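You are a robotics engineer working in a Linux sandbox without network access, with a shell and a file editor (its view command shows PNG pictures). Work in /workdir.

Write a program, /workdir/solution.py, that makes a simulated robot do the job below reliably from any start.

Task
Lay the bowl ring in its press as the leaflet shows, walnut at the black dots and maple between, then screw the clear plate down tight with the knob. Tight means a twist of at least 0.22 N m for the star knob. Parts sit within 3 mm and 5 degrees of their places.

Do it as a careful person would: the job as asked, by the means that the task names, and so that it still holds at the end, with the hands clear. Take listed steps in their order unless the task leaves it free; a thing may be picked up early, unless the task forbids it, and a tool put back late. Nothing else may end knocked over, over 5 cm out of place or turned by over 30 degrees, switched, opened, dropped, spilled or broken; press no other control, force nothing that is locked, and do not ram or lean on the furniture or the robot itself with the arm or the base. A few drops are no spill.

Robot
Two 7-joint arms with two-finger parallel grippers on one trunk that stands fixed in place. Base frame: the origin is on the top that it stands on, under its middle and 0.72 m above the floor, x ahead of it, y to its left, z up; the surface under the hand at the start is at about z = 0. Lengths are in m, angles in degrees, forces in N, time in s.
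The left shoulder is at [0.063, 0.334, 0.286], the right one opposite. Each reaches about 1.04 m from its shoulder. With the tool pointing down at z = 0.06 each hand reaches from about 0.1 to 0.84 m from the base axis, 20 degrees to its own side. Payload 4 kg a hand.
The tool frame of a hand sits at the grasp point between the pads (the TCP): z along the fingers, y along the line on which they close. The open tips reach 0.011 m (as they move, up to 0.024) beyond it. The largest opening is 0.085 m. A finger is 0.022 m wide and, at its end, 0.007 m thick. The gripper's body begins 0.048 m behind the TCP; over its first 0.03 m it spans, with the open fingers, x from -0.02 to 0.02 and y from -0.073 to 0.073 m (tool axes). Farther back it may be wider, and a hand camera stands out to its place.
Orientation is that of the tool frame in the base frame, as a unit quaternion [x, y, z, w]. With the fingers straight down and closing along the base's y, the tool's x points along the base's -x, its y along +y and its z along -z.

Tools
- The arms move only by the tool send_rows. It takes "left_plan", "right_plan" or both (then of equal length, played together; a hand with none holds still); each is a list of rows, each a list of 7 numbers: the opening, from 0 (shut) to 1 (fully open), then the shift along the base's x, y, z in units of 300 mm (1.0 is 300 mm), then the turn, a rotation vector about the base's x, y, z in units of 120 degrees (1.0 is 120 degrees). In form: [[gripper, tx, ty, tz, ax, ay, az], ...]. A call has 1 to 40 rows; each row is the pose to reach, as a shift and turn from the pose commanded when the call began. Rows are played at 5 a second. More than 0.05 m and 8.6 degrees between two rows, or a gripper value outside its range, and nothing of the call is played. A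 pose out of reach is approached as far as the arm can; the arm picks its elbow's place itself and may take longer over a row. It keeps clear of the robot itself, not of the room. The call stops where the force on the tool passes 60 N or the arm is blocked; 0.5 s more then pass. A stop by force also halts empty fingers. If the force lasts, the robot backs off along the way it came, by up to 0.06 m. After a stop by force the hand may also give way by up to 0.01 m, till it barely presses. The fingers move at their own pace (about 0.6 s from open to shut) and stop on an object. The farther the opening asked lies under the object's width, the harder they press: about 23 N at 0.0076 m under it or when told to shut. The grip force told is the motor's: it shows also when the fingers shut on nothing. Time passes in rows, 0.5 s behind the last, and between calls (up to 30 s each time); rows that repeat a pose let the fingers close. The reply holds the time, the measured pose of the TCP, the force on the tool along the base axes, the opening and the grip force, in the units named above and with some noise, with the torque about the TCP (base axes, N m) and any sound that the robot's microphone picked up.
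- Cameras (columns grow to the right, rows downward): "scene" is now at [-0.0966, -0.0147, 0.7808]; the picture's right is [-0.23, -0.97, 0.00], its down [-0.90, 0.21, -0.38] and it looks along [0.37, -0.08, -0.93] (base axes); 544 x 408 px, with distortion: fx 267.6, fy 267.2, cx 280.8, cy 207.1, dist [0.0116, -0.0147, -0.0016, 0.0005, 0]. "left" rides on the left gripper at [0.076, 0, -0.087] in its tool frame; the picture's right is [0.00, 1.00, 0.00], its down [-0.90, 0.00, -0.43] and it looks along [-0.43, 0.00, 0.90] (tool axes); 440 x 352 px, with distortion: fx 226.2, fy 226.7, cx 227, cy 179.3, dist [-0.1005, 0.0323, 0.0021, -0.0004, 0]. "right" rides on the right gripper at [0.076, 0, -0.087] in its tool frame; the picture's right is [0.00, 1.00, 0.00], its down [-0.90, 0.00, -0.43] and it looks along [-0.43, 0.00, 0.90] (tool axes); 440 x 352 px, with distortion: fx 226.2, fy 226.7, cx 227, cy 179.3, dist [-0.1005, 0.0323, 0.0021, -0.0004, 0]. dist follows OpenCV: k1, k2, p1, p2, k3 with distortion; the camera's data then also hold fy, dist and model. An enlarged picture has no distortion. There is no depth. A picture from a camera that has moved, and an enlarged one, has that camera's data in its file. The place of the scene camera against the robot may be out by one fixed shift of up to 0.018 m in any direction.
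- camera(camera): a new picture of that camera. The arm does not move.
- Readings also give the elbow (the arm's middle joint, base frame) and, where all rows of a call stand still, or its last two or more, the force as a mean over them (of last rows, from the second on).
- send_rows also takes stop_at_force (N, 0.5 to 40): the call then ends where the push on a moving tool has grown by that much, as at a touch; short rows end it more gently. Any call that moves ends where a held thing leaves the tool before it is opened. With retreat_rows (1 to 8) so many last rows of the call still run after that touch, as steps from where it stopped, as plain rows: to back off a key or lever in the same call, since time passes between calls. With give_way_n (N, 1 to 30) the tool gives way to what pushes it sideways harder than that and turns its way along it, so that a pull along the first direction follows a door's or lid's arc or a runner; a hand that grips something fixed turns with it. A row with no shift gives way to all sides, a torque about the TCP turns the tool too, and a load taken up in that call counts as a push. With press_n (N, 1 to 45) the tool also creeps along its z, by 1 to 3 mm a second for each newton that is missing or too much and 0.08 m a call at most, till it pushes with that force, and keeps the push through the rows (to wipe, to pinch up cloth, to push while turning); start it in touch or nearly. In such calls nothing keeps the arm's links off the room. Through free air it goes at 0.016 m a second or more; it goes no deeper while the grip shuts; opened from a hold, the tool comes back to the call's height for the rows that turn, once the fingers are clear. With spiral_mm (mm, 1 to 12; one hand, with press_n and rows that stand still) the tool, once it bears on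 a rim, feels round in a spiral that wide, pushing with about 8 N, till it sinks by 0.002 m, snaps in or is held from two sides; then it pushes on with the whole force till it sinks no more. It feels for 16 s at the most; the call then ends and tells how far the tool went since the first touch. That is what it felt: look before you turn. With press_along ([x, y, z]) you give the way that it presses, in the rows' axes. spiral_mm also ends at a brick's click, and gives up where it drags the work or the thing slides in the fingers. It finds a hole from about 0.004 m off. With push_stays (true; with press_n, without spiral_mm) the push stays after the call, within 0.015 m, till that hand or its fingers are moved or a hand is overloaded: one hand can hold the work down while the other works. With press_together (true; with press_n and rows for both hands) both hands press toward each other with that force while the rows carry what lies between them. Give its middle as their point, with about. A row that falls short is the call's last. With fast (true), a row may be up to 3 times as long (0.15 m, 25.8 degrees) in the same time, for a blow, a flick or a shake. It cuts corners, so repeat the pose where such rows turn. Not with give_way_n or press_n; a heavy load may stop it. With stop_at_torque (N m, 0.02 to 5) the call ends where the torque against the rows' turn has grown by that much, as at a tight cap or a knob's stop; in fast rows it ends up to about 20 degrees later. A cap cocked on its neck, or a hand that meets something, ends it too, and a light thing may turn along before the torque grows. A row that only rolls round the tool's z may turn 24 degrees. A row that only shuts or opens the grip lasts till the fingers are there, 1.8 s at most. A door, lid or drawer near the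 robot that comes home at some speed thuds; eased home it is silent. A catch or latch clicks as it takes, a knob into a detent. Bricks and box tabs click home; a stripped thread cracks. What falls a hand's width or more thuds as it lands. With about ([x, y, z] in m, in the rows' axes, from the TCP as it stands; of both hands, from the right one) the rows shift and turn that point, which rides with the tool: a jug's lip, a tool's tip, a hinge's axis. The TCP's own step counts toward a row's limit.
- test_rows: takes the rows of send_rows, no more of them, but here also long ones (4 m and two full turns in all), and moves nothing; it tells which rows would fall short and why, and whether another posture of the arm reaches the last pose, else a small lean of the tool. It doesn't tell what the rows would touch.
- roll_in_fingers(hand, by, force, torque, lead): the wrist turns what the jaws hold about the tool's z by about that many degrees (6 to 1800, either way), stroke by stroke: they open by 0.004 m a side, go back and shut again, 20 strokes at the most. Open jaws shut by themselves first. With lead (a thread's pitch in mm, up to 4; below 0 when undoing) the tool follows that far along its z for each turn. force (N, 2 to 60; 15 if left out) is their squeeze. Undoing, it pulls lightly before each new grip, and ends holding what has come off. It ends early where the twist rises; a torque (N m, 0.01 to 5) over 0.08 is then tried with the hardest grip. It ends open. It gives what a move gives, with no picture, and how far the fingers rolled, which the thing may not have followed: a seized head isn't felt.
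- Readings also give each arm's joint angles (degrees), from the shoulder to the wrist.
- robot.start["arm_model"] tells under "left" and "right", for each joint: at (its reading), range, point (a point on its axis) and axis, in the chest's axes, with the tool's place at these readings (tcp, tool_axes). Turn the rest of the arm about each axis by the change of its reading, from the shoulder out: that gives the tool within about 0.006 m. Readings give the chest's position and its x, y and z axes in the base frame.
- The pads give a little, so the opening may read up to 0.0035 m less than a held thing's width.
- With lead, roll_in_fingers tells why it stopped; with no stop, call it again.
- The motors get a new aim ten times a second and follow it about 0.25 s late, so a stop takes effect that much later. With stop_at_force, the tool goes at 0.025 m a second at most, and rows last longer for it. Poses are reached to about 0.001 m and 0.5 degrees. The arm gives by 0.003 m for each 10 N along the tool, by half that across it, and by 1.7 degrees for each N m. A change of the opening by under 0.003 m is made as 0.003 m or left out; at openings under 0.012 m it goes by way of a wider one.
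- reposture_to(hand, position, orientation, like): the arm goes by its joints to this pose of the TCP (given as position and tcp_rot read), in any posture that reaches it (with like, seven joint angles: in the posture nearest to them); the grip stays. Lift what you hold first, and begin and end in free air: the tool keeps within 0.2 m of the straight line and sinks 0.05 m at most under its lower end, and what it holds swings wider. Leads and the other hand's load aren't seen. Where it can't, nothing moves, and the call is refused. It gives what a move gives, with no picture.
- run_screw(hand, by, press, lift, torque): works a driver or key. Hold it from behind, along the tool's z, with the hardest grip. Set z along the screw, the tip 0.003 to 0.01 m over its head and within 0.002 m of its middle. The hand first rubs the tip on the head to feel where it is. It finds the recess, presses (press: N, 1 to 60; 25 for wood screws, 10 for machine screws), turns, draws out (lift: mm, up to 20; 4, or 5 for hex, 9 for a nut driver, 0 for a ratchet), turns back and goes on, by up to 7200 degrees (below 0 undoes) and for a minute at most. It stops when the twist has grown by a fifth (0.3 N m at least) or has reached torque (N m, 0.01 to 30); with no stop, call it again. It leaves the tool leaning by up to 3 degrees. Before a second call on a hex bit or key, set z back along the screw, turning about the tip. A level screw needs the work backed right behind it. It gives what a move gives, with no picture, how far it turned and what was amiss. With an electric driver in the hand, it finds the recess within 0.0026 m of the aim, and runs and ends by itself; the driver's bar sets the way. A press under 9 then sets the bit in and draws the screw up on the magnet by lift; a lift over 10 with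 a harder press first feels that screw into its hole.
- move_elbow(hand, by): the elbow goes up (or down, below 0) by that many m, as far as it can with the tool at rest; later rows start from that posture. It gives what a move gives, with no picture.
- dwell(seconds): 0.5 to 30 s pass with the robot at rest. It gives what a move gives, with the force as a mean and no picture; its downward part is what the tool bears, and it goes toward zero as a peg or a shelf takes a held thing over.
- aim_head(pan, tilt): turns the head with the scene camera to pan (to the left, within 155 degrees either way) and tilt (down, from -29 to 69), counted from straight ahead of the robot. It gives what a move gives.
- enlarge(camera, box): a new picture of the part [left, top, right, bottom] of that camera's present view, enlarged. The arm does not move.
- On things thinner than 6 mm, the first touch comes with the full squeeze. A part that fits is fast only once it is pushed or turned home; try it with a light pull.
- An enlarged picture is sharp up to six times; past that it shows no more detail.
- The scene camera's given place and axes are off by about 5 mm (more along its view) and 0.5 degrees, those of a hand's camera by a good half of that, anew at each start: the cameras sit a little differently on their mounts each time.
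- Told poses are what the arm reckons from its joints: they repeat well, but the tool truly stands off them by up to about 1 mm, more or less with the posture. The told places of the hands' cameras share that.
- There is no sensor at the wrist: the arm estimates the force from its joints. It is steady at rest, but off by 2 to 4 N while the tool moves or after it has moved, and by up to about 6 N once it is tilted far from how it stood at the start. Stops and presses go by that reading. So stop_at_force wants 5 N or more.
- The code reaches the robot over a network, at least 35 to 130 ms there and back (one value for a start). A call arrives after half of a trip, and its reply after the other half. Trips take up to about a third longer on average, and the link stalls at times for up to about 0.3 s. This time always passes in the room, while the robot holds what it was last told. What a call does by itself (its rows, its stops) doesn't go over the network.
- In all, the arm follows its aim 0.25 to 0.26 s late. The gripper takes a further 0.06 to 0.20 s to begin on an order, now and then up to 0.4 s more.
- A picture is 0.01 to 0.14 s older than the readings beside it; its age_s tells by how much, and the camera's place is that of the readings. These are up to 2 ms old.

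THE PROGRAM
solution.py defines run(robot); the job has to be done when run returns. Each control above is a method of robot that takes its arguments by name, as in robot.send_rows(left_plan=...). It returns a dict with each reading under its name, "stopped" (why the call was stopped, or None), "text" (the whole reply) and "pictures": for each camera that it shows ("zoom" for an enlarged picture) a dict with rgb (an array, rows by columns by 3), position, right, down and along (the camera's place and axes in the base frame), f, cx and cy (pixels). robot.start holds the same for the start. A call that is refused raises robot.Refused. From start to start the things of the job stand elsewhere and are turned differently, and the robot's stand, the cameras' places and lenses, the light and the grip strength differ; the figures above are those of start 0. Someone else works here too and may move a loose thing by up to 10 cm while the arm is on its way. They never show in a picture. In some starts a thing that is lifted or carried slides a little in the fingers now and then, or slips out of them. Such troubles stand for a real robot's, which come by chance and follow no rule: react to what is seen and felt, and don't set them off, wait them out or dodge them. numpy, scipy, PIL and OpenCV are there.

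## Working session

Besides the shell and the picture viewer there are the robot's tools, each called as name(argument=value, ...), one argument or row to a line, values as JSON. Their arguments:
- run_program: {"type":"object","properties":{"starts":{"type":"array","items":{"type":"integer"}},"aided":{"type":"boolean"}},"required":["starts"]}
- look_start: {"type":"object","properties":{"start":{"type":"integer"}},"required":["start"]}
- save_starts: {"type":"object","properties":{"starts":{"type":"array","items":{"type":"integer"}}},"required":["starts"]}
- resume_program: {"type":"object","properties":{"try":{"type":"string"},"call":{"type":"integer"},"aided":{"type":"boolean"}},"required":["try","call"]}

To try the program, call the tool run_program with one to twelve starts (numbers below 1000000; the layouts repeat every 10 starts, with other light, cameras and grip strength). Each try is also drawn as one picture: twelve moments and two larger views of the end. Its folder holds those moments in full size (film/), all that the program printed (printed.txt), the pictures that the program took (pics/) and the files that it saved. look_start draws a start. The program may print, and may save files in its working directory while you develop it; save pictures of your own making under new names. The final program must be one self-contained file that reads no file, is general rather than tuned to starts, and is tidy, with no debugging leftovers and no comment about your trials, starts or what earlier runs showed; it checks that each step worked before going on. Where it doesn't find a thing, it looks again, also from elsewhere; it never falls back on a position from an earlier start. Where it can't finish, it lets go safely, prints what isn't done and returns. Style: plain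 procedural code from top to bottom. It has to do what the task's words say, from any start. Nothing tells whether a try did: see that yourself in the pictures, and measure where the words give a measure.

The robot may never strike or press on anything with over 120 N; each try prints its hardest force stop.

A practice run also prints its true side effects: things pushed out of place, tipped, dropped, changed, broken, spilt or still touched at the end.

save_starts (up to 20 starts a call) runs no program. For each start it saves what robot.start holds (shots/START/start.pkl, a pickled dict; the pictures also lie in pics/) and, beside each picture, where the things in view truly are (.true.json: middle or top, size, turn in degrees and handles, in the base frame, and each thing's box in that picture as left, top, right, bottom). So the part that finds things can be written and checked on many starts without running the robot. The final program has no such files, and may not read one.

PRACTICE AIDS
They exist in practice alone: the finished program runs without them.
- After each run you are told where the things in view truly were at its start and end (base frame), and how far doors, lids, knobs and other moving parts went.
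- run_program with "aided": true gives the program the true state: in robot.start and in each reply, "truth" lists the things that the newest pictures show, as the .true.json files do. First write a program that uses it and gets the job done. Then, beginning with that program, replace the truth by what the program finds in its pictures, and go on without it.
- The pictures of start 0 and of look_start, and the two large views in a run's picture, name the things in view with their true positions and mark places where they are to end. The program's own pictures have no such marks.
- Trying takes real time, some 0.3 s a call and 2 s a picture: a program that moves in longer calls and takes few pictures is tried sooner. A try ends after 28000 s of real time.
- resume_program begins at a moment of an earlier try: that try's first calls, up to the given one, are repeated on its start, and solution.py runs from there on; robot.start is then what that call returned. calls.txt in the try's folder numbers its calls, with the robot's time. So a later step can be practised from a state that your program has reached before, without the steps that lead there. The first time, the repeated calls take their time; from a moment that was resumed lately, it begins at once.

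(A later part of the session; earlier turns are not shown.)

```bash
cd /workdir; cat src/i_clamp.py src/j_main.py src/dev.py; cat src/f_survey.py
```

```text
# ---------------------------------------------------------------- plate and knob

def over_rod(job, height):
    """A posture over the rod from which the wrist can turn far in the sense that tightens."""
    postures = [best_posture(job, job.main, job.press + up(height), tool_axes(level(heading)))[0]
                for heading in range(0, 360, 20)]
    return min((q for q in postures if q is not None), default=None,
               key=lambda q: abs(SIDE[job.main] * q[6] + 135))


def gap_under(job, kind):
    """How far the plate or the knob is above its seat, seen from over the rod; None if unseen."""
    under = RING_TOP if kind == "plate" else BOSS_TOP
    seat = job.press + up(under + rest_height(kind, np.eye(3)))
    picture = take_picture(job, job.main, seat, 0.045)
    slides = [job.aim[job.main][1][:, 1], up(1)]
    fits = [fit_edges(picture, kind, (seat + up(gap), turn("Z", heading)), slides, up(1), 0.004)
            for gap in (0, 0.006) for heading in range(0, shape_of(kind).period, 15)]
    pose, fit = max(fits, key=lambda option: option[1])
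    print("   gap", kind, (pose[0] - seat).round(4), round(heading_of(pose[1][:, 0]), 1), round(fit, 2))  #DEV
    return pose[0][2] - seat[2] if fit > 0.42 and apart(pose[0], seat) < 0.003 else None


def is_down(job, kind):
    gap = gap_under(job, kind)
    return gap is not None and gap < 0.003


def twist_about_rod(job, angle, step, **options):
    """Turn the tool where it is, in the sense that tightens."""
    twists = np.arange(step, angle + step, step)[:, None] * up(-1)
    return play(job, job.main, np.zeros_like(twists), twists, **options)


def lay_plate(job):
    """Thread the plate on the rod, boss up, and lower it onto the ring."""
    hand = job.main
    fetch(job, "plate")
    hang = job.held.tool[0][2]
    travel(job, hand, posture_over(job, hand, job.press, hang + CARRY, [0]))
    move(job, hand, job.press + up(hang + ROD_TOP + 0.012))
    height = lower(job, job.press, hang + RING_TOP - 0.004)
    if height > hang + ROD_TOP - 0.008:
        move(job, hand, job.aim[hand][0], rest=3, press_n=10, spiral_mm=4)
        height = lower(job, tool_pose(job, hand)[0], hang + RING_TOP - 0.004)
    print("   plate at", round(height - hang - RING_TOP, 4))  #DEV
    if height > hang + RING_TOP + 0.012:
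        raise Trouble("the plate did not go down the rod")
    let_go(job)
    move(job, hand, job.press + up(HOVER))
    job.plate_on = is_down(job, "plate")
    if not job.plate_on:
        job.in_doubt = job.plate_astray = True
        raise Trouble("the plate does not lie flat on the ring")


def start_knob(job):
    """Press the knob on the rod and turn it till a light pull no longer takes it off."""
    hand = job.main
    fetch(job, "knob")
    hang = job.held.tool[0][2]
    travel(job, hand, over_rod(job, hang + CARRY))
    height = lower(job, job.press, hang + ROD_TOP - 0.004)
    print("   knob at", round(height - hang - ROD_TOP, 4))  #DEV
    if height > hang + ROD_TOP + 0.012:
        raise Trouble("the knob did not come down on the rod")
    twist_about_rod(job, 280, 14, press_n=7)
    if comes_free(job):
        raise Trouble("the knob did not take the thread")
    job.knob_on = True
    let_go(job)


def straddle_knob(job):
    """Bring the open fingers down round the knob on the rod."""
    hand = job.main
    set_opening(job, hand, KNOB_WIDTH + 0.02)
    travel(job, hand, over_rod(job, HOVER))
    gap = gap_under(job, "knob")
    if gap is None:
        job.knob_on, job.in_doubt = False, True
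        raise Trouble("the knob is not on the rod")
    star = job.press + up(BOSS_TOP + gap + rest_height("knob", np.eye(3)))
    if move(job, hand, star + up(FINGER_TIP - shape_of("knob").depth), stop_at_force=10)["stopped"]:
        raise Trouble("the fingers did not get round the knob")


def withstands_twist(job):
    """Turn the knob on, a little at a time; gives whether it comes to resist hard enough."""
    key = job.main + "_wrist_torque"
    idle = twist_about_rod(job, 12, 4)[key][2]
    set_opening(job, job.main, SHUT)
    try:
        for _ in range(12):
            twist = twist_about_rod(job, 4, 2)[key][2] - idle
            print("   twist", round(twist, 2))  #DEV
            if twist > TIGHTEN_TO:
                return True
        return False
    finally:
        set_opening(job, job.main, KNOB_WIDTH + 0.02)


def tighten_knob(job):
    """Run the knob down, then check by the twist and by eye that it is tight on the plate."""
    hand = job.main
    straddle_knob(job)
    for _ in range(5):
        if command(job, hand, "roll_in_fingers", by=1800, force=15, torque=TIGHTEN_TO,
                   lead=THREAD_PITCH_MM)["stopped"]:
            break
    back_off(job, hand)
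    straddle_knob(job)
    tight = any(withstands_twist(job) for _ in range(3))
    back_off(job, hand)
    job.tight = tight and is_down(job, "knob")
    if not job.tight:
        raise Trouble("the knob is not tight on the plate")


# ---------------------------------------------------------------- the job

def next_step(job):
    """Do the first thing that is still to be done, in the order of the leaflet."""
    open_slots = [slot for slot in (0, 2, 4, 6, 1, 3, 5, 7) if slot not in job.laid]
    if job.press_heading is None:
        calibrate(job)
    elif job.in_doubt:
        inspect_press(job)
    elif open_slots:
        lay_segment(job, open_slots[0])
        job.in_doubt = len(open_slots) == 1
    elif not job.plate_on:
        lay_plate(job)
    elif not job.knob_on:
        start_knob(job)
    else:
        tighten_knob(job)


def note_mishap(job):
    """A part that was in the hand near the press may have ended up on it."""
    if job.held and apart(job.aim[job.held.hand][0], job.press) < 0.27:
        job.in_doubt = True
        job.plate_astray |= job.held.part.kind == "plate"


def free_hands(job):
    """Put down what is still held, and bring the hands up."""
    if job.held and holds(job):
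        lift(job)
        set_aside(job)
    elif job.held:
        let_go(job)
    for hand in SIDE:
        back_off(job, hand)


def work(job):
    """Go on, after mishaps too, till the knob is tight or one step has failed too often."""
    mishaps = Counter()
    while not job.tight:
        try:
            free_hands(job)
            next_step(job)
        except Trouble as trouble:
            print(f"Mishap: {trouble}.")
            progress = len(job.laid) + job.plate_on + job.knob_on
            mishaps[progress] += 1
            if mishaps[progress] == MISHAPS_PER_STEP:
                raise
            note_mishap(job)


def put_down_here(job):
    """Lower what is still held onto whatever lies below, and let go."""
    if job.held:
        hand = job.held.hand
        move(job, hand, job.aim[hand][0] * [1, 1, 0], stop_at_force=6)
        let_go(job)


def stand_clear(job):
    """Leave nothing in the hands and the arms out of the way, as far as that can be done."""
    for step, *arguments in ((free_hands,), (put_down_here,), (park, "left"), (park, "right")) * 2:
        try:
            step(job, *arguments)
        except Trouble as trouble:
            print(f"Mishap: {trouble}.")


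def run(robot):
    job = begin(robot)
    try:
        survey(job)
    except Trouble as trouble:
        print(f"Nothing is done: {trouble}.")
        return
    try:
        work(job)
        print("The ring is laid and the plate is screwed down tight.")
    except Trouble:
        steps = {f"{8 - len(job.laid)} segments are not laid": len(job.laid) == 8,
                 "the plate is not on": job.plate_on, "the knob is not tight": job.tight}
        print("Giving up:", "; ".join(text for text, done in steps.items() if not done) + ".")
    stand_clear(job)


import pickle, time
_run = run
class _Proxy:
    def __init__(s, robot):
        s._r = robot; s.start = robot.start; s.Refused = robot.Refused; s.log = [('start', {}, robot.start)]
    def __getattr__(s, name):
        def call(**kw):
            try:
                r = getattr(s._r, name)(**kw)
            except s._r.Refused as e:
                print('   REFUSED', name, e); raise
            s.log.append((name, kw, r))
            h = kw.get('hand') or ('left' if 'left_plan' in kw else 'right')
            if h + '_position' in r:
                extra = [l for l in r['text'].split('\n') if not l.startswith(('left_', 'right_', 'chest', 'head', 'time', 'left joints', 'right joints'))]
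                if name == 'roll_in_fingers': extra.append(str(r[h + '_wrist_torque']))
                print('   #%d %s %.1fs %s' % (len(s.log) - 1, name[:5], r['time_s'], h[0]), r[h + '_position'], r[h + '_ft_force'], r[h + '_width'], r[h + '_grip_force'], [int(a) for a in r[h + '_joint angles']], *extra)
            else:
                print('   #%d %s' % (len(s.log) - 1, name), r['text'][:200] if name == 'test_rows' else '')
            return r
        return call
def run(robot):
    p = _Proxy(robot); t = time.time()
    try:
        _run(p)
    finally:
        pickle.dump(p.log, open('log.pkl', 'wb')); print('real', round(time.time() - t))

def revive(robot, name, found=None):
    L = pickle.load(open(f'/workdir/runs/{name}/log.pkl', 'rb'))
    job = begin(SimpleNamespace(start=L[0][2])); survey(job); del L
    if found is None:
        line = [l for l in open(f'/workdir/runs/{name}/printed.txt') if l.startswith('calibrated')][0]
        found = eval(line[line.index('['):line.index(']') + 1])
    found = np.array(found); shift = np.array([*found[:2], 0]) - job.press
    job.press, job.press_heading = job.press + shift, found[2]
    job.mount_error[job.main] = found[3:]
    job.mount_error["scene"][:3] = [shift @ job.lens["scene"][key] for key in ("right", "down", "along")]
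    job.wall.middle, job.leaflet.middle = job.wall.middle + shift, job.leaflet.middle + shift
    job.robot = robot; job.reading.update(robot.start)
    for h in SIDE: job.aim[h] = tool_pose(job, h); job.opening[h] = min(0.085, job.reading[h + '_width'])
    return job

def truth(job, *names):
    out = {}
    for cam in ('scene', job.main):
        for t in job.robot._r.camera(camera=cam).get('truth') or []:
            if any(n in t['name'] for n in names):
                out[(t['name'], tuple(t['centre']))] = (t['name'], t['centre'], 'yaw', t['yaw'], 'tilt', t['tilt'], t['foot_top_z'])
    print('>> truth', *out.values())

def drop(job, point, rng, pitch=0):
    """carry the held part over a point, and lose it there"""
    hand = job.held.hand
    z = job.aim[hand][0][2]
    if point is not None:
        q = posture_over(job, hand, point * [1, 1, 0], z, [pitch], [rng.uniform(0, 360) + k for k in range(0, 360, 60)])
        travel(job, hand, q)
    tw = np.r_[rng.normal(0, 4, 2), 0]; sh = np.r_[rng.normal(0, 0.012, 2), 0]
    w = (job.reading[hand + '_width'] + 0.006) / 0.085; w0 = job.opening[hand] / 0.085
    rows = [[w, *(sh * k / 0.3), *(tw * k / 120)] for k in (0.5, 1, 1.5, 2)] + [[w0, *(sh * 2 / 0.3), *(tw * 2 / 120)]] * 4
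    r = job.robot.send_rows(**{hand + '_plan': rows}); job.reading.update(r); job.aim[hand] = tool_pose(job, hand)
    truth(job, job.held.part.kind)
    raise Trouble('INJECTED drop')

class Done(Exception): pass
# ---------------------------------------------------------------- getting to know the bench

def begin(robot):
    """The state that the steps share."""
    job = SimpleNamespace(robot=robot, random=np.random.default_rng(0))
    # The robot: its readings, what each hand was last told, what is held, and the cameras.
    job.reading, job.aim, job.opening = dict(robot.start), {}, {}
    job.held, job.load = None, NO_BALLS
    job.lens = dict(robot.start["pictures"])
    job.mount_error = {camera: np.zeros(6) for camera in job.lens}
    # The bench: where it is bare, the loose parts seen on it, and where taking one has failed.
    job.bench, job.bare = ground_grid(np.array([0.25, 0, 0]), 0.3, 0.6, BENCH_CELL), False
    job.seen, job.doubtful, job.missed, job.failed_grasps = [], [], [], []
    job.least_fit = GOOD_FIT
    # The press: what is done, and whether it has to be inspected.
    job.press_heading, job.laid = None, set()
    job.plate_on = job.knob_on = job.tight = job.in_doubt = job.plate_astray = False
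    for hand in SIDE:
        job.aim[hand] = position, axes = tool_pose(job, hand)
        job.opening[hand] = FULL_OPENING
        lens = job.lens[hand]
        job.lens[hand] = dict(lens, position=(lens["position"] - position) @ axes,
                              **{key: lens[key] @ axes for key in ("right", "down", "along")})
    return job


def survey(job):
    """Find the wall, the leaflet and the press, and choose the hand that works at the press."""
    for pan, tilt in ((None, None), (0, 62), (25, 62), (-25, 62), (0, 50)):
        if pan is not None:
            call(job, "aim_head", pan=pan, tilt=tilt)
            job.lens["scene"] = take_picture(job, "scene")
        job.wall, job.leaflet = find_room(job.lens["scene"])
        job.press = find_press(job.lens["scene"])
        if job.wall and job.leaflet and job.press is not None:
            job.main = "right" if job.press[1] > 0 else "left"
            return
    raise Trouble("the press and its leaflet are not in sight")


def dot_places(x, y, heading):
    return np.array([[x, y, FENCE_TOP] + DOT_CIRCLE * level(heading + 90 * k) for k in range(4)])


def calibrate(job):
    """View the dots from several sides to learn the press's pose and how the main camera sits."""
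    hand, views = job.main, []
    park(job, OTHER[hand])
    postures = []
    for closing in range(0, 360, 30):
        axes = tool_axes(level(closing))
        q = best_posture(job, hand, job.press + up(0.17) - 0.01 * axes[:, 0], axes)[0]
        if q is not None:
            postures.append(q)
    postures.sort(key=lambda q: -q[6] * np.sign(job.reading[hand + "_joint angles"][6]))
    for first in (1, 0, 2):
        for q in postures[first::3]:
            travel(job, hand, q)
            picture = take_picture(job, hand, job.press + up(FENCE_TOP), 0.12)
            dots = find_dots(picture, job.press)
            if dots is not None:
                views.append((picture, dots))
        if len(views) >= 3:
            break
    else:
        raise Trouble("the dots of the press are not in sight")

    def misfit(unknown):
        places = dot_places(*unknown[:3])
        errors = [unknown[3:6] / 0.006, unknown[6:] / 0.01]
        for picture, dots in views:
            nearest = np.linalg.norm(dots[:, None] - places, axis=2).argmin(1)
            errors.append(project(remounted(picture, unknown[3:]), places[nearest])
                          - project(picture, dots))
        return np.concatenate(errors, axis=None)

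    dots = views[0][1]
    guess = [*dots.mean(0)[:2], wrap(heading_of(dots[0] - dots[2]), 90), *np.zeros(6)]
    found = least_squares(misfit, guess, x_scale="jac", loss="soft_l1").x
    print("calibrated", len(views), found.round(5).tolist(), np.abs(misfit(found)).max().round(2))  #DEV
    shift = np.array([*found[:2], 0]) - job.press
    job.press, job.press_heading = job.press + shift, found[2]
    job.mount_error[hand] = found[3:]
    job.mount_error["scene"][:3] = [shift @ job.lens["scene"][key]
                                    for key in ("right", "down", "along")]
    job.wall.middle, job.leaflet.middle = job.wall.middle + shift, job.leaflet.middle + shift


def scan_bench(job, camera):
    """Spot the loose parts in a whole picture, and note where the blue top shows bare."""
    picture = take_picture(job, camera)
    if camera == "scene":
        view = sample(tints_against_bench(picture), project(picture, job.bench))
        job.bare |= (view[..., 0] < 0.17) & (view[..., 2] > -0.9)
    return spot_parts(job, picture)


def look_at(job, camera, near):
    """The parts that a close picture shows around a place, the nearest first."""
    picture, parts = take_picture(job, camera, near, 0.09), []
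    for spot in spot_parts(job, picture):
        part = locate_part(job, picture, spot) if apart(spot.position, near) < 0.035 else None
        print("   look", camera, spot.kind, spot.position[:2].round(3), part and (part.kind, part.position.round(4), round(heading_of(part.axes[:, 0]) - 90, 1), part.axes[2].round(2), round(part.fit, 2), part.others))  #DEV
        if part and part.fit > job.least_fit:
            parts.append(part)
    return sorted(parts, key=lambda part: apart(part.position, near))


def viewpoints(job):
    """Bring one camera after another to bear on the bench, and name it each time."""
    for hand in SIDE:
        park(job, hand)
    yield "scene"
    side = -SIDE[job.main]
    for height in (0.24, 0.16):
        for x, y in ((0.2, 0.52), (0.2, 0.3), (-0.05, 0.5), (0.42, 0.45), (0.0, 0.13), (0.35, 0.1),
                     (0.2, -0.1), (0.0, -0.13), (0.4, -0.25), (0.2, -0.45)):
            for hand in (OTHER[job.main], job.main):
                q = posture_over(job, hand, np.array([x, y * side, 0]), height)
                if q is not None:
                    park(job, OTHER[hand])
                    set_opening(job, hand, FULL_OPENING)
                    travel(job, hand, q)
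                    yield hand
                    break


def remember(job, part):
    job.seen = [old for old in job.seen if apart(old.position, part.position) > 0.02] + [part]


def find_part(job, kind):
    """A loose part of a kind: one seen earlier on, else the first that a search turns up.

    The scene camera is not believed about places where nothing could be taken before.
    After a search in vain, the press is inspected and shapes need not fit so well.
    """
    search = viewpoints(job)
    while not any(part.kind == kind for part in job.seen):
        camera = next(search, None)
        if camera is None:
            job.seen, job.doubtful, job.in_doubt, job.least_fit = [], [], True, POOR_FIT
            raise Trouble(f"no loose {kind} is in sight")
        for spot in scan_bench(job, camera):
            known = [old.position for old in job.seen] + (job.doubtful if camera == "scene" else [])
            if all(apart(place, spot.position) > 0.015 for place in known):
                for part in look_at(job, camera, spot.position):
                    remember(job, part)
    distances = [apart(part.position, job.press) if part.kind == kind else np.inf
                 for part in job.seen]
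    return job.seen.pop(int(np.argmin(distances)))
```

```bash
cd /workdir; cat src/d_see.py src/e_parts.py
```

```text
# ---------------------------------------------------------------- pictures

def project(picture, points):
    """Pixels at which points of the base frame show."""
    offset = np.asarray(points, float) - picture["position"]
    depth = np.maximum(offset @ picture["along"], 1e-3)
    x, y = offset @ picture["right"] / depth, offset @ picture["down"] / depth
    if "dist" in picture:
        k1, k2, p1, p2, k3 = picture["dist"]
        r2 = np.minimum(x * x + y * y, 2.5)
        gain = 1 + r2 * (k1 + r2 * (k2 + r2 * k3))
        x, y = (x * gain + 2 * p1 * x * y + p2 * (r2 + 2 * x * x),
                y * gain + 2 * p2 * x * y + p1 * (r2 + 2 * y * y))
    return np.stack([picture["f"] * x + picture["cx"],
                     picture.get("fy", picture["f"]) * y + picture["cy"]], -1)


def sample(image, pixels):
    """An image's values at a grid of pixels; NaN outside it."""
    pixels = np.clip(pixels, -9999, 9999).astype(np.float32)
    return cv2.remap(image.astype(np.float32), pixels[..., 0], pixels[..., 1], cv2.INTER_LINEAR,
                     borderValue=(np.nan,) * 4)


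def remounted(picture, error):
    """The picture with its camera shifted and turned by a mounting error, in its own axes."""
    axes = np.c_[picture["right"], picture["down"], picture["along"]]
    right, down, along = (axes @ Rotation.from_rotvec(error[3:]).as_matrix()).T
    return dict(picture, position=picture["position"] + axes @ error[:3],
                right=right, down=down, along=along)


def take_picture(job, camera, target=None, radius=None):
    """A whole picture, or one enlarged to show that radius around a target."""
    if target is None:
        picture = call(job, "camera", camera=camera)["pictures"][camera]
    else:
        lens = camera_now(job, camera)
        height, width = lens["rgb"].shape[:2]
        half = lens["f"] * radius / ((target - lens["position"]) @ lens["along"])
        half = np.minimum(half * np.array([width / height, 1]), [width / 2, height / 2])
        middle = np.clip(project(lens, target), half, np.array([width, height]) - half)
        box = np.clip(np.r_[middle - half, middle + half], 0, [width, height] * 2)
        picture = call(job, "enlarge", camera=camera, box=box.round().tolist())["pictures"]["zoom"]
    picture = remounted(picture, job.mount_error[camera])
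    if camera != "scene":
        picture["fingers"] = finger_mask(job, camera, picture)
    return picture


def finger_mask(job, hand, picture):
    """The pixels of a hand camera's picture that its own fingers cover."""
    half = job.reading[hand + "_width"] / 2
    tip = FINGER_TIP - 0.012 * (2 * half / FULL_OPENING) ** 3
    finger = [(half - 0.002, tip), (half + 0.007, tip), (half + 0.02, tip - 0.03),
              (half + 0.03, -0.05), (half - 0.002, tip - 0.04)]
    palm = finger[2:] + [(0, -0.05), (0, -0.04)]
    bodies = [np.array([[x, side * y, z] for y, z in outline for x in (-0.018, 0.012)])
              for side in (1, -1) for outline in (finger, palm)]
    return np.any([fill_outline(picture, placed(body, tool_pose(job, hand))) for body in bodies], 0)


def camera_now(job, camera):
    """The data of a camera as it stands, worked out from an earlier picture."""
    lens = job.lens[camera]
    if camera == "scene":
        return lens
    position, axes = tool_pose(job, camera)
    return dict(lens, position=position + axes @ lens["position"],
                **{key: axes @ lens[key] for key in ("right", "down", "along")})


def ground_grid(middle, half_x, half_y, cell):
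    """A level grid of points; rows run along x, columns along y."""
    x, y = np.meshgrid(np.arange(-half_x, half_x, cell), np.arange(-half_y, half_y, cell),
                       indexing="ij")
    return middle + np.stack([x, y, np.zeros_like(x)], -1)


def disc(size):
    return cv2.getStructuringElement(cv2.MORPH_ELLIPSE, (size, size))


def tints(rgb):
    """Red over blue, red over green and brightness, as logarithms."""
    red, green, blue = np.moveaxis(np.log(rgb.astype(np.float32) + 4), 2, 0)
    overexposed = rgb[..., 0] > 247
    red = np.where(overexposed, np.maximum(red, green + 0.8 * (green - blue)), red)
    return np.stack([red - blue, red - green, green], -1)


def tints_against_bench(picture):
    """The picture's tints less those of the blue bench top, which cancels the light's cast."""
    image = tints(picture["rgb"])
    pixels = image.reshape(-1, 3)
    pixels = pixels[pixels[:, 2] > np.percentile(pixels[:, 2], 20)]
    blue = pixels[pixels[:, 0] < np.percentile(pixels[:, 0], 4) + 0.17]
    return image - np.median(blue, axis=0)


def fill_outline(picture, points):
    """Mask of the pixels that a convex body covers."""
    mask = np.zeros(picture["rgb"].shape[:2], np.uint8)
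    pixels = np.clip(project(picture, points), -3000, 3000)
    return cv2.fillConvexPoly(mask, cv2.convexHull((pixels * 8).round().astype(np.int32)), 1,
                              shift=3) > 0


def prism(outline, *heights):
    return np.array([[x, y, z] for z in heights for x, y in outline])


def polygon(radius, corners, first=0.0):
    return [radius * level(first + 360 * k / corners)[:2] for k in range(corners)]


def placed(points, pose):
    return pose[0] + points @ pose[1].T


# ---------------------------------------------------------------- the room and the press

def strongest_line(points, length):
    """The line across the view, of at most that length, which most points lie on."""
    best = (0, None)
    for heading in np.arange(-30, 30.1, 1.0):
        ahead, aside = points @ level(heading), points @ level(heading + 90)
        for distance in np.unique((ahead / 0.004).round()) * 0.004:
            on = np.sort(aside[np.abs(ahead - distance) < 0.005])
            if len(on) > best[0]:
                counts = np.searchsorted(on, on + length) - np.arange(len(on))
                first = int(counts.argmax())
                if counts[first] > best[0]:
                    best = (counts[first], (heading, distance, on[first:first + counts[first]]))
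    if best[0] < 30:
        return None
    heading, distance, on = best[1]
    middle = distance * level(heading) + (on[0] + on[-1]) / 2 * level(heading + 90)
    return SimpleNamespace(middle=middle, normal=level(heading), half_width=length - np.ptp(on) / 2)


def find_room(picture):
    """The wall and the foot of the leaflet: where the blue bench top ends, away from the robot."""
    grid = ground_grid(np.array([0.65, 0, 0]), 0.4, 0.9, 0.005)
    view = sample(tints_against_bench(picture), project(picture, grid))
    blue = (view[..., 0] < 0.2) & (view[..., 2] > -0.8)
    ends = blue[:-11] & blue[2:-9] & blue[3:-8] & ~blue[4:-7] & ~blue[5:-6]
    white = (view[5:-6, :, 0] < 0.55) & (view[5:-6, :, 2] > 0.3)
    wood = view[11:, :, 0] > 0.65
    points = grid[2:-9]
    return strongest_line(points[ends & wood & ~white], 2.0), \
        strongest_line(points[ends & white], 2 * LEAFLET_HALF_WIDTH + 0.01)


def find_press(picture):
    """The middle of the press: a white hub and a white fence on a yellow board."""
    cell = 0.004
    grid = ground_grid(np.array([0.25, 0, FENCE_TOP]), 0.45, 0.7, cell)
    warm = np.nan_to_num(sample(tints_against_bench(picture), project(picture, grid))[..., 0])
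    radius = apart(ground_grid(np.zeros(3), 0.102, 0.102, cell), -cell / 2)
    bands = [cv2.filter2D(warm, -1, band / band.sum(), borderType=cv2.BORDER_CONSTANT)
             for band in (np.float32((radius > a) & (radius < b))
                          for a, b in ((0, 0.03), (0.042, 0.06), (0.069, 0.079), (0.087, 0.096)))]
    score = np.minimum(bands[1], bands[3]) - np.maximum(bands[0], bands[2])
    best = np.unravel_index(score.argmax(), score.shape)
    return grid[best] * [1, 1, 0] if score[best] > 0.15 else None


def find_dots(picture, middle):
    """The places of the four black dots on the fence, in their order; None if unseen."""
    cell = 0.0007
    grid = ground_grid(middle + up(FENCE_TOP), 0.12, 0.12, cell)
    view = sample(picture["rgb"].max(2), project(picture, grid))
    view = np.nan_to_num(view, nan=np.nanmedian(view))
    around = cv2.morphologyEx(view, cv2.MORPH_CLOSE, disc(19))
    dark = cv2.GaussianBlur(1 - view / np.maximum(around, 1), (0, 0), 3)
    peaks = (dark == cv2.dilate(dark, np.ones((15, 15)))) & (dark > 0.4)
    peaks &= np.abs(apart(grid, middle) - DOT_CIRCLE) < 0.04
    spots = []
    for row, column in np.argwhere(peaks):
        window = np.s_[max(row - 9, 0):row + 10, max(column - 9, 0):column + 10]
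        weight = np.clip((0.7 - view[window] / around[row, column]) / 0.3, 0, 1)
        if 0.5 < weight.sum() * cell ** 2 / (np.pi * DOT_RADIUS ** 2) < 1.6:
            spots.append(np.tensordot(weight, grid[window], 2) / weight.sum())
    for four in combinations(spots, 4):
        centre = np.mean(four, axis=0)
        four = np.array(sorted(four, key=lambda spot: heading_of(spot - centre)))
        headings = np.array([heading_of(spot - centre) for spot in four]) - 90 * np.arange(4)
        if np.ptp(headings) < 3 and np.allclose(np.linalg.norm(four - centre, axis=1),
                                                DOT_CIRCLE, atol=0.004):
            return four
    return None


# ---------------------------------------------------------------- the loose parts

def shape_of(kind):
    """The body of a part that the fingers take: a prism about the part's origin.

    A segment's x points at its long side. Depth is how far the finger tips go
    past the origin; the foot is what the part stands on.
    """
    if kind == "plate":
        return SimpleNamespace(outline=polygon(0.0177, 24), half=0.009, depth=0.005, radius=0.071,
                               foot=prism(polygon(0.071, 12), -0.019), period=10)
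    if kind == "knob":
        star = [(0.0201 + 0.0016 * np.cos(np.radians(6 * a))) * level(a)[:2]
                for a in range(0, 360, 10)]
        foot = np.vstack([prism(polygon(0.0087, 12), -0.0165), prism(polygon(0.0215, 12), -0.0065)])
        return SimpleNamespace(outline=star, half=0.0065, depth=0.008, radius=0.022, foot=foot,
                               period=60)
    trapezoid = [(0.014, -0.026), (0.014, 0.026), (-0.014, 0.0144), (-0.014, -0.0144)]
    return SimpleNamespace(outline=trapezoid, half=0.011, depth=0.001, radius=0.03,
                           foot=prism(trapezoid, -0.011), period=360)


def rest_height(kind, axes):
    """How high a part's origin is when it touches a level top, turned like that."""
    return -(np.vstack([corners_of(kind), shape_of(kind).foot]) @ axes[2]).min()


def corners_of(kind):
    shape = shape_of(kind)
    return prism(shape.outline, -shape.half, shape.half)


def press_pose(job):
    return job.press, turn("Z", job.press_heading)


def press_mask(job, picture):
    press = press_pose(job)
    board = prism(polygon(np.sqrt(2) * (BOARD_HALF + 0.001), 4, 45), 0, BOARD_TOP)
    ring = prism(polygon(0.07, 8, 22.5), BOARD_TOP, BOARD_TOP + 0.022)
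    return fill_outline(picture, placed(board, press)) | fill_outline(picture, placed(ring, press))


def redness(tint):
    return tint[..., 1] - 0.4 * tint[..., 0]


def glow(tint):
    """How unlike the bench and the robot a tint is; even under a sheen, walnut stays reddish."""
    return tint[..., 0] + np.clip(2.5 * (redness(tint) - 0.03), 0, 0.15)


def red_patches(view, cell):
    """Where a view from above is red, or is the collar amid the red."""
    size = 2 * round(0.011 / cell) + 1
    return cv2.morphologyEx(np.uint8(redness(view) > RED), cv2.MORPH_CLOSE, disc(size)) > 0


def wood_of(tint):
    return "walnut" if redness(tint) - 0.04 * tint[2] > 0.045 else "maple"


def kind_of(tint):
    """The part that has these tints against the bench."""
    if redness(tint) > RED:
        return "knob"
    is_brass = tint[0] > 0.76 and tint[0] - 0.3 * tint[2] > 0.68
    return "plate" if is_brass and wood_of(tint) == "maple" else wood_of(tint)


def beyond_leaflet(job, points):
    """Which points lie over or under the leaflet."""
    offset = points - job.leaflet.middle
    return (offset @ job.leaflet.normal > 0) & (
        np.abs(offset @ np.cross(up(1), job.leaflet.normal)) < job.leaflet.half_width)


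def spot_parts(job, picture):
    """The loose parts that a picture shows on the bench: rough place, likely kind, and light."""
    cell = 0.002
    grid = ground_grid(np.array([0.25, 0, 0.014]), 0.55, 0.9, cell)
    pixels = project(picture, grid)
    view = cv2.GaussianBlur(sample(tints_against_bench(picture), pixels), (0, 0), 0.7)
    hidden = beyond_leaflet(job, grid) | ~(sample(press_mask(job, picture), pixels) < 0.5)
    to_wall = (job.wall.middle - grid) @ job.wall.normal
    hidden |= (to_wall < 0.02) | (to_wall > BENCH_DEPTH)
    hidden |= np.abs((grid - job.press) @ np.cross(up(1), job.wall.normal)) > BENCH_HALF_WIDTH
    unseen = ~(sample(picture.get("fingers", picture["rgb"][..., 0] < 0), pixels) < 0.5)
    warm = (glow(view) > WARM) & (view[..., 2] > -1.5) | red_patches(view, cell)
    solid = cv2.morphologyEx(np.uint8(warm & ~hidden & ~unseen), cv2.MORPH_OPEN, disc(7))
    count, labels, boxes, _ = cv2.connectedComponentsWithStats(solid)
    spots = []
    for label in range(1, count):
        left, top, wide, high, area = boxes[label]
        if not 3.5e-4 < area * cell ** 2 < 7e-3 or max(wide, high) * cell > 0.14:
            continue
        window = np.s_[max(top - 12, 0):top + high + 12, max(left - 12, 0):left + wide + 12]
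        blob = np.uint8(labels[window] == label)
        if np.sum(cv2.dilate(blob, disc(7)) & unseen[window]) > 4:
            continue
        around = view[window][(cv2.dilate(blob, disc(21)) > cv2.dilate(blob, disc(7)))
                              & ~hidden[window] & ~unseen[window]]
        bench = around[around[:, 0] < 0.2]
        on_bench = len(bench) > 0.25 * len(around)
        light = np.array([0, 0, 0.5 * np.median(bench[:, 2]) if on_bench else 0])
        points, colours = grid[window][blob > 0], view[window][blob > 0] - light
        lengthwise = np.linalg.svd(points - points.mean(0), full_matrices=False)[0][:, 0]
        pieces = max(1, round(area * cell ** 2 / 1.8e-3))
        for piece in np.array_split(np.argsort(lengthwise), pieces):
            tint = np.median(colours[piece], axis=0)
            kind = kind_of(tint)
            on_plate = kind in LIGHT_KINDS and np.mean(around[:, 0] < WARM) > 0.7
            if (on_bench or on_plate) and tint[2] > -1.1:
                position = points[piece].mean(0)
                spots.append(SimpleNamespace(kind=kind, position=position, light=light))
    return spots


def match_outline(job, picture, kind, near):
    """For each way of resting, the pose near a place whose outline best covers a part's tint."""
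    cell, height = 0.001, 0.014
    grid = ground_grid(near * [1, 1, 0] + up(height), 0.06, 0.06, cell)
    pixels = project(picture, grid)
    view = sample(tints_against_bench(picture), pixels)
    votes = np.clip((glow(view) - WARM + 0.08) / 0.1, -1, 1)
    votes[redness(view) > RED] = -1
    votes[~(view[..., 2] > -1.6)] = -0.1
    if kind == "knob":
        votes = 2 * np.float32(red_patches(view, cell)) - 1
    votes[~(sample(press_mask(job, picture), pixels) < 0.5)] = -0.1
    votes = np.nan_to_num(votes)
    eye, matches = picture["position"], []
    for rest in rests_of(kind):
        best = SimpleNamespace(score=-np.inf)
        origin = grid[60, 60] * [1, 1, 0] + up(rest_height(kind, rest))
        for heading in range(0, shape_of(kind).period if abs(rest[2, 2]) > 0.99 else 360, 10):
            pose = (origin, turn("Z", heading) @ rest)
            corners = placed(corners_of(kind), pose)
            flat = eye + (corners - eye) * (height - eye[2]) / (corners[:, 2:] - eye[2])
            outline = ((flat - grid[15, 15])[:, 1::-1] / cell * 8).round().astype(np.int32)
            body = cv2.fillConvexPoly(np.zeros((91, 91), np.float32), cv2.convexHull(outline), 1,
                                      shift=3)
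            template = body - 0.5 * (cv2.dilate(body, disc(7)) - body)
            scores = cv2.matchTemplate(votes, template, cv2.TM_CCORR)
            row, column = np.unravel_index(scores.argmax(), scores.shape)
            if scores[row, column] > best.score:
                best = SimpleNamespace(
                    kind=kind, score=scores[row, column], axes=pose[1],
                    position=origin + cell * np.array([row - 15, column - 15, 0]),
                    cover=np.mean(votes[row:row + 91, column:column + 91][body > 0] > 0))
        matches.append(best)
    return matches


def visible_edges(kind, pose, eye):
    """Points on the edges that show from the eye, and the edges' directions, in part axes."""
    shape, corners = shape_of(kind), corners_of(kind)
    eye, count = (eye - pose[0]) @ pose[1], len(shape.outline)
    after = (np.arange(count) + 1) % count
    normals = np.cross(corners[after] - corners[:count], up(1))
    facing = np.sum(normals * (eye - corners[:count]), axis=1) > 0
    edges = []
    for i, j in enumerate(after):
        if facing[i] or eye[2] < -shape.half:
            edges.append(corners[[i, j]])
        if facing[i] or eye[2] > shape.half:
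            edges.append(corners[[count + i, count + j]])
        if facing[i] != facing[j] or (count == 4 and facing[i]):
            edges.append(corners[[j, count + j]])
    if kind == "plate":
        hole = prism(polygon(0.0043, 16), shape.half, shape.half)
        edges += [hole[[i, i + 1]] for i in range(16)]
    points, directions = [], []
    for start, end in edges:
        pieces = 1 + int(np.linalg.norm(end - start) / 0.0025)
        points += [start + (k + 0.5) / pieces * (end - start) for k in range(pieces)]
        directions += [(end - start) / np.linalg.norm(end - start)] * pieces
    return np.array(points), np.array(directions)


def fit_edges(picture, kind, pose, slides, hinge, reach):
    """Slide a part along two directions and turn it about an axis till its edges fit the picture.

    Gives the pose and a measure of the fit between 0 and 1.
    """
    log = np.log(picture["rgb"].astype(np.float32) + 15)
    colours = np.stack([log.mean(2), 1.5 * (log[..., 0] - log[..., 2]),
                        2.5 * (log[..., 0] + log[..., 2] - 2 * log[..., 1]) / 2], -1)
    scale = picture["f"] / ((pose[0] - picture["position"]) @ picture["along"])
    step = min(0.001, reach / 3)
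    while step > 0.00008:
        blur = max(0.9, 0.5 * step * scale)
        smooth = cv2.GaussianBlur(colours, (0, 0), blur)
        slope_v, slope_u = np.gradient(smooth * 2.5 * blur, axis=(0, 1))
        points, directions = visible_edges(kind, pose, picture["position"])
        offsets = np.arange(-round(reach / step), round(reach / step) + 1) * step
        trials = np.stack(np.meshgrid(offsets, offsets, offsets), -1).reshape(-1, 3)
        positions = pose[0] + trials[:, :2] @ np.array(slides)
        all_axes = Rotation.from_rotvec(trials[:, 2:] / 0.028 * hinge).as_matrix() @ pose[1]
        pixels, ahead = (project(picture, positions[:, None] + p @ all_axes.transpose(0, 2, 1))
                         for p in (points, points + 0.001 * directions))
        along = ahead - pixels
        along /= np.linalg.norm(along, axis=2, keepdims=True) + 1e-9
        across = sample(slope_u, pixels) * along[..., 1:] - sample(slope_v, pixels) * along[..., :1]
        contrast = np.nan_to_num(np.linalg.norm(across, axis=2))
        scores = np.mean(contrast / (contrast + 0.2), axis=1)
        best = int(scores.argmax())
        pose, reach, step = (positions[best], all_axes[best]), 1.6 * step, 0.4 * step
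    return pose, scores[best]


def rests_of(kind):
    """The ways in which a part can rest on a level top, the proper one first."""
    if kind in WOODS:
        return [np.eye(3)] + [turn("YZ", [90, -face]) for face in (0, 180, 112.5)]
    if kind == "knob":
        return [np.eye(3), turn("Y", 180)] + [turn("YZ", [tilt, spin]) for tilt in (38, 90)
                                              for spin in (0, 20, 40)]
    return [np.eye(3)]


def knob_likeness(picture, pose):
    """How well the red star and the dark collar, posed like that, agree with the picture."""
    rim = np.array(shape_of("knob").outline)
    lobes = [np.vstack([np.roll(rim, 3 - k, axis=0)[:7], [0, 0]]) for k in range(0, len(rim), 6)]
    star = np.any([fill_outline(picture, placed(prism(lobe, -0.0065, 0.0065), pose))
                   for lobe in lobes], axis=0)
    collar = fill_outline(picture, placed(prism(polygon(0.0087, 12), -0.0165, -0.0065), pose))
    if (picture["position"] - pose[0]) @ pose[1][:, 2] < -0.0065:
        star &= ~collar
    collar &= ~star
    image = tints_against_bench(picture)
    is_red = (redness(image) > RED) & fill_outline(picture, placed(2 * corners_of("knob"), pose))
    is_grey = ((image[..., 0] > 0.15) | (image[..., 2] < -0.5)) & ~is_red
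    wrong = np.sum(star != is_red) + 0.5 * (np.sum(collar & ~is_grey) - np.sum(collar & is_grey))
    return 1 - wrong / max(is_red.sum(), 1)


def is_level(part):
    return part.axes[2, 2] > 0.995


def locate_part(job, picture, spot):
    """The kind and exact pose of a part that was spotted in a picture; None if no shape fits."""
    kinds = LIGHT_KINDS if spot.kind in LIGHT_KINDS else [spot.kind]
    matches = sum((match_outline(job, picture, kind, spot.position) for kind in kinds), [])
    enough = 0.8 * max(match.score for match in matches)
    matches = [match for match in matches if match.cover > 0.7 and match.score > enough]
    for part in matches:
        pose = (part.position, part.axes)
        pose, part.fit = fit_edges(picture, part.kind, pose, np.eye(3)[:2], up(1), 0.004)
        if part.kind == "knob":
            for hinge, reach in ((pose[1][:, 2], 0.005), (up(1), 0.002)):
                pose, part.fit = fit_edges(picture, "knob", pose, np.eye(3)[:2], hinge, reach)
            part.fit *= knob_likeness(picture, pose)
        part.position, part.axes = pose
        part.fit += 0.03 * is_level(part) - 0.05 * (part.kind != spot.kind)
    if not matches:
        return None
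    part = max(matches, key=lambda match: match.fit)
    part.others = [(m.kind, round(float(m.fit), 2)) for m in matches if m is not part]  #DEV
    image, pose = tints_against_bench(picture), (part.position, part.axes)
    core, own = (fill_outline(picture, placed(scale * corners_of(part.kind), pose))
                 for scale in (0.8, 1.15))
    if not core.any():
        return None
    if part.kind in WOODS:
        part.kind = wood_of(np.median(image[core], axis=0) - spot.light)
    grid = ground_grid(part.position * [1, 1, 0] + up(BOARD_TOP), 0.06, 0.06, CLUTTER_CELL)
    pixels = project(picture, grid)
    view = sample(image, pixels)
    own |= picture.get("fingers", False)
    part.clutter = grid[(view[..., 0] > WARM) & (view[..., 2] > -1.1) & (sample(own, pixels) < 0.5)]
    return part
```

```bash
cd /workdir; cat src/f_scan.py; cat w/t37.py; cat runs/045_start64/printed.txt; sed -n 80,130p runs/045_start64/calls.txt | cut -c1-200
```

```text
# ---------------------------------------------------------------- the press in three dimensions

def slot_pose(job, slot):
    heading = job.press_heading + 45 * slot
    return job.press + SLOT_CIRCLE * level(heading) + up(BOARD_TOP + 0.011), turn("Z", heading)


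def covered(points, outline, pose, margin=0.0):
    """Which points lie over an upright convex outline, widened by a margin."""
    corners = np.array(outline)
    sides = np.roll(corners, -1, axis=0) - corners
    normals = sides[:, ::-1] * [1, -1] / np.linalg.norm(sides, axis=1, keepdims=True)
    local = ((points - pose[0]) @ pose[1])[..., :2]
    return np.all(local @ normals.T < np.sum(corners * normals, axis=1) + margin, axis=-1)


def known_heights(job, points):
    """How high the press, with what has been laid in it, stands over the points."""
    press, heights = press_pose(job), np.zeros(points.shape[:-1])
    for apothem, corners, height in ((BOARD_HALF, 4, BOARD_TOP), (0.078, 8, FENCE_TOP),
                                     (0.065, 8, BOARD_TOP), (0.0345, 8, 0.024)):
        outline = polygon(apothem / np.cos(np.pi / corners), corners, 180 / corners)
        heights[covered(points, outline, press)] = height
    for slot in job.laid:
        heights[covered(points, shape_of("maple").outline, slot_pose(job, slot), 0.0005)] = RING_TOP
    if job.plate_on:
        heights[covered(points, polygon(shape_of("plate").radius, 16), press)] = PLATE_TOP
        heights[covered(points, shape_of("plate").outline, press)] = BOSS_TOP
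    heights[covered(points, polygon(0.0045, 8), press)] = ROD_TOP
    return heights


def view_all_round(job, middle):
    """Pictures of a place from as many sides as the main hand can take them."""
    hand, pictures = job.main, []
    park(job, OTHER[hand])
    set_opening(job, hand, FULL_OPENING)
    postures = []
    for heading in range(0, 360, 60):
        point = middle + 0.02 * level(heading - 90)
        postures.append(posture_over(job, hand, point, 0.185, (0, 12), (heading, heading + 25)))
    postures = [q for q in postures if q is not None]
    postures.sort(key=lambda q: -q[6] * np.sign(job.reading[hand + "_joint angles"][6]))
    for q in postures:
        travel(job, hand, q)
        pictures.append(take_picture(job, hand, middle + up(0.03), SCAN_HALF))
    if len(pictures) < 3:
        raise Trouble("the press cannot be viewed from enough sides")
    return pictures


def compare_views(pictures, middle):
    """For each millimetre cube over a place: how much its views disagree, and what they show."""
    grid = ground_grid(middle, SCAN_HALF, SCAN_HALF, 0.001)
    images = []
    for picture in pictures:
        image = cv2.GaussianBlur(tints_against_bench(picture), (0, 0), 1)
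        grain = image[..., 2] - cv2.GaussianBlur(image[..., 2], (0, 0), 4)
        images.append(np.dstack([image, 0.2 * np.tanh(grain / 0.05)]))
    discord, colours, red_share = [], [], []
    for height in np.arange(0, SCAN_HEIGHT, 0.001):
        views = np.array([sample(image, project(picture, grid + up(height)))
                          for image, picture in zip(images, pictures)])
        ranked, count = np.sort(views, axis=0), np.isfinite(views).sum(0, keepdims=True)
        median = (np.take_along_axis(ranked, (count - 1) // 2, 0)
                  + np.take_along_axis(ranked, count // 2, 0))[0] / 2
        misfit = np.abs(views - median) @ np.float32([1, 0, 0.3, 1])
        discord.append(np.fmin(misfit, 0.15).mean(0))
        colours.append(np.nan_to_num(median[..., :3]).astype(np.float16))
        red_share.append(np.float32(redness(views) > RED).sum(0) / np.maximum(count[0, ..., 0], 3))
    return SimpleNamespace(grid=grid, discord=np.array(discord), colours=np.array(colours),
                           red_share=np.array(red_share), views=list(zip(images, pictures)))


def slot_content(job, scan, slot):
    """The wood of the segment that sits fully down in a slot, or None.

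    The views of what is in the slot show the same grain only at the height of its top.
    """
    core = scan.grid[covered(scan.grid, shape_of("maple").outline, slot_pose(job, slot), -0.003)]
    heights = np.arange(0.01, 0.07, 0.001)
    views = np.array([sample(image, project(picture, core + heights[:, None, None] * up(1)))
                      for image, picture in scan.views])
    grain = np.nan_to_num(views[..., 3])
    grain /= np.linalg.norm(grain, axis=2, keepdims=True) + 1e-9
    accord = (np.sum(grain.sum(0) ** 2, axis=1) / len(views) - 1) / (len(views) - 1)
    top = accord.argmax()
    tint = np.nanmedian(views[:, top, :, :3], axis=(0, 1))
    print("   slot", slot, heights[top].round(3), accord[top].round(2), tint.round(2))  #DEV
    return wood_of(tint) if abs(heights[top] - RING_TOP) < 0.0025 and accord[top] > 0.2 else None


def surface_of(kind):
    """Points about 3 mm apart on a part's surface, and their normals times their areas."""
    shape = shape_of(kind)
    flat = ground_grid(np.zeros(3), 0.03, 0.03, 0.003).reshape(-1, 3)
    flat = flat[covered(flat, shape.outline, (np.zeros(3), np.eye(3)))]
    patches = [(point + up(side * shape.half), up(side * 0.003 ** 2))
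               for point in flat for side in (1, -1)]
    rim = prism(shape.outline, 0)
    for start, end in zip(rim, np.roll(rim, -1, axis=0)):
        pieces = 1 + int(np.linalg.norm(end - start) / 0.004)
        for k, share in product(range(pieces), (-0.8, -0.4, 0, 0.4, 0.8)):
            patches.append((start + (k + 0.5) / pieces * (end - start) + up(share * shape.half),
                            np.cross(end - start, up(0.4 * shape.half)) / pieces))
    return np.array(patches).transpose(1, 0, 2)


def stray_evidence(job, scan, kind, known):
    """For each cube over the known heights, how much speaks for the surface of a stray part.

    The knob is red in all views. Other parts are where the views agree better than on the press.
    """
    if kind == "knob":
        gain = np.maximum(0.3 * (scan.red_share - 0.85), -0.03)
    else:
        unexplained = gaussian_filter(np.take_along_axis(scan.discord, known[None], 0)[0], 2)
        gain = cv2.morphologyEx(unexplained, cv2.MORPH_OPEN, disc(13)) - scan.discord
        gain[(glow(scan.colours) < WARM) | (redness(scan.colours) > RED)] = -0.03
    ignored = beyond_leaflet(job, scan.grid)
    for column in (*SHOULDER.values(), np.zeros(3)):
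        ignored |= apart(scan.grid, column) < 0.06
    ignored |= sum(apart(scan.grid, place) < 0.035 for place in job.missed) > 2
    gain[:, ignored] = -0.03
    gain[np.arange(len(gain))[:, None, None] < known + 5] = -0.03
    return gain


def find_stray(job, scan, kind):
    """A part posed to explain where the views contradict the press as it is known, or None.

    Random poses are bred: the best are kept and nudged, less in each round. Poses lose by
    sinking into the press or lying beside it, and those of the plate and the knob by tilting.
    """
    known = (known_heights(job, scan.grid) * 1000).round().astype(int)
    gain = stray_evidence(job, scan, kind, known)
    points, areas = surface_of(kind)
    farthest = BOARD_HALF + shape_of(kind).radius / 2
    rough = gaussian_filter(gain, (1.5, 3, 3))
    seeds = job.random.choice(np.argwhere(rough >= np.percentile(rough, 99.8)), 6000)
    positions = scan.grid[seeds[:, 1], seeds[:, 2]]
    positions[:, 2] = 0.001 * seeds[:, 0] - shape_of(kind).half
    axes = Rotation.from_quat(job.random.normal(size=(len(seeds), 4))).as_matrix()
    for blur, spreads in ((2, (6, 5, 4, 4, 3, 3)), (1, (3, 2, 2, 1.5, 1.5, 1, 1, 0.7, 0.7, 0.5))):
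        volume = gaussian_filter(gain, blur)
        for spread in spreads:
            cells = positions[:, None] + points @ axes.transpose(0, 2, 1) - scan.grid[0, 0]
            x, y, z = (1000 * cells).round().astype(int).transpose(2, 0, 1)
            x, y = np.clip([x, y], 0, len(known) - 1)
            facing = 1e6 * np.maximum(axes[:, 2] @ areas.T, 0)
            scores = np.sum(volume[np.clip(z, 0, len(gain) - 1), x, y] * facing, axis=1)
            scores -= 0.1 * np.clip(known[x, y] - z - 1, 0, 5).sum(1)
            scores -= 100 * (np.abs(positions - job.press)[:, :2].max(1) > farthest)
            scores -= 30 * (kind not in WOODS) * (1 - np.abs(axes[:, 2, 2]))
            best = np.argsort(-scores)[:150]
            nudges = job.random.normal(0, 0.001 * spread, (1500, 6))
            nudges[:150] = 0
            positions = np.tile(positions[best], (10, 1)) + 0.6 * nudges[:, :3]
            axes = (Rotation.from_rotvec(nudges[:, 3:] / 0.025).as_matrix()
                    @ np.tile(axes[best], (10, 1, 1)))
    print("stray", kind, positions[0].round(3), axes[0][:, 2].round(2), round(scores.max(), 1))  #DEV
    if scores.max() < 0:
        return None
    if kind in WOODS:
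        top = (z[best[0]].clip(0, len(gain) - 1), x[best[0]], y[best[0]])
        kind = wood_of(np.median(scan.colours[top][facing[best[0]] > 1].astype(float), axis=0))
    right_way_up = axes[0] @ turn("X", 180 * (axes[0][2, 2] < 0))
    return SimpleNamespace(kind=kind, position=positions[0], axes=right_way_up, clutter=NO_POINTS)


import sys,pickle,time,importlib,io,contextlib; sys.path.insert(0,'w')
import numpy as np
from multiprocessing import Pool
# attempts till a hard-lying part is reached (planning only)
def one(arg):
    name,k,i=arg; S=importlib.import_module(name)
    s=pickle.load(open(f'shots/{k}/start.pkl','rb')); job=S.begin(S.SimpleNamespace(start=s)); S.survey(job); job.press_heading=0
    rng=np.random.default_rng(100*k+i)
    for h in S.SIDE: job.reading[h+'_joint angles']=S.PARKED
    home=S.posture_over(job,job.main,job.press,0.125,[0],[rng.uniform(0,360)+a for a in (0,90,180)]); job.reading[job.main+'_joint angles']=home
    while True:
        c=S.SHOULDER[S.OTHER[job.main]]*[1,1,0] if rng.random()<0.75 else np.zeros(3)
        p=c+rng.uniform(0.075,0.15)*S.level(rng.uniform(90,270))+S.up(0.011)
        if np.abs(p-job.press)[:2].max()>0.125 and p[0]>-0.1 and (c.any() or abs(p[1])>0.07): break
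    part=S.SimpleNamespace(kind='maple',position=p,axes=S.turn('Z',rng.uniform(0,360)),clutter=S.NO_POINTS)
    S.command=lambda *a,**k: None
    hist=[]
    for n in range(1,13):
        try:
            with contextlib.redirect_stdout(io.StringIO()): g=S.plan_grasp(job,part,1)
        except S.Trouble: return 0,k,p[:2].round(2),hist
        job.failed_grasps.append(g.tool); hist.append((g.hand[0],int(g.posture[0]),round(g.cost)))
        if g.hand!=job.main: job.reading[job.main+'_joint angles']=S.PARKED
        try: S.travel(job,g.hand,g.posture); return n,k,p[:2].round(2),hist
        except S.Trouble: pass
    return 99,k,p[:2].round(2),hist
if __name__=='__main__':
    for name in sys.argv[1:]:
        R=Pool(2).map(one,[(name,k,i) for k in range(10) for i in range(12)],1); print(name,np.unique([r[0] for r in R],return_counts=True))
        for r in R:
            if r[0]!=1: print('  ',*r)
Mishap: stopped in row 3 (right hand): the held thing left the tool; the commanded pose is now the measured one.
Mishap: the walnut lies out of reach.
Mishap: the walnut lies out of reach.
Mishap: the walnut lies out of reach.
Mishap: the walnut lies out of reach.
Mishap: the walnut lies out of reach.
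Mishap: the walnut lies out of reach.
Mishap: the walnut lies out of reach.
Mishap: the walnut lies out of reach.
Mishap: the walnut lies out of reach.
Mishap: the walnut lies out of reach.
Mishap: the walnut lies out of reach.
Mishap: the walnut lies out of reach.
Mishap: the walnut lies out of reach.
Mishap: the walnut lies out of reach.
Mishap: the walnut lies out of reach.
Giving up: 5 segments are not laid; the plate is not on; the knob is not tight.
80 161.1 s reposture_to
81 161.2 s enlarge
82 165.2 s reposture_to
83 165.3 s enlarge
84 169.2 s reposture_to
85 169.3 s enlarge
86 173.1 s reposture_to
87 173.2 s enlarge
88 179.4 s send_rows
89 182.4 s reposture_to
90 182.6 s enlarge
91 184.3 s send_rows
92 185.9 s send_rows
93 187.4 s send_rows
94 188.9 s send_rows
95 190.5 s send_rows
96 197.9 s reposture_to
97 198.9 s send_rows
98 201.2 s send_rows
99 202.1 s send_rows
100 203.3 s send_rows
101 207.9 s send_rows
102 212.5 s send_rows
103 213.3 s send_rows
104 215.2 s send_rows
105 216.6 s send_rows
106 221.5 s reposture_to
107 225.1 s reposture_to
108 227.1 s reposture_to
109 227.2 s camera
110 227.4 s enlarge
111 227.7 s enlarge
112 228.3 s camera
113 228.6 s enlarge
114 230.2 s send_rows
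115 232.5 s reposture_to
116 232.6 s camera
117 232.8 s enlarge
118 234.4 s send_rows
119 238.4 s reposture_to
120 238.6 s camera
121 238.8 s enlarge
122 244.4 s reposture_to
123 244.6 s camera
124 244.8 s enlarge
125 246.4 s send_rows
126 248.7 s reposture_to
127 248.8 s camera
128 250.2 s send_rows
129 254.3 s reposture_to
130 254.4 s camera
```

save_starts(
  starts=[64],
)

```text
shots/64: start.pkl, pics/000_scene.true.json, pics/000_right.true.json, pics/000_left.true.json
```

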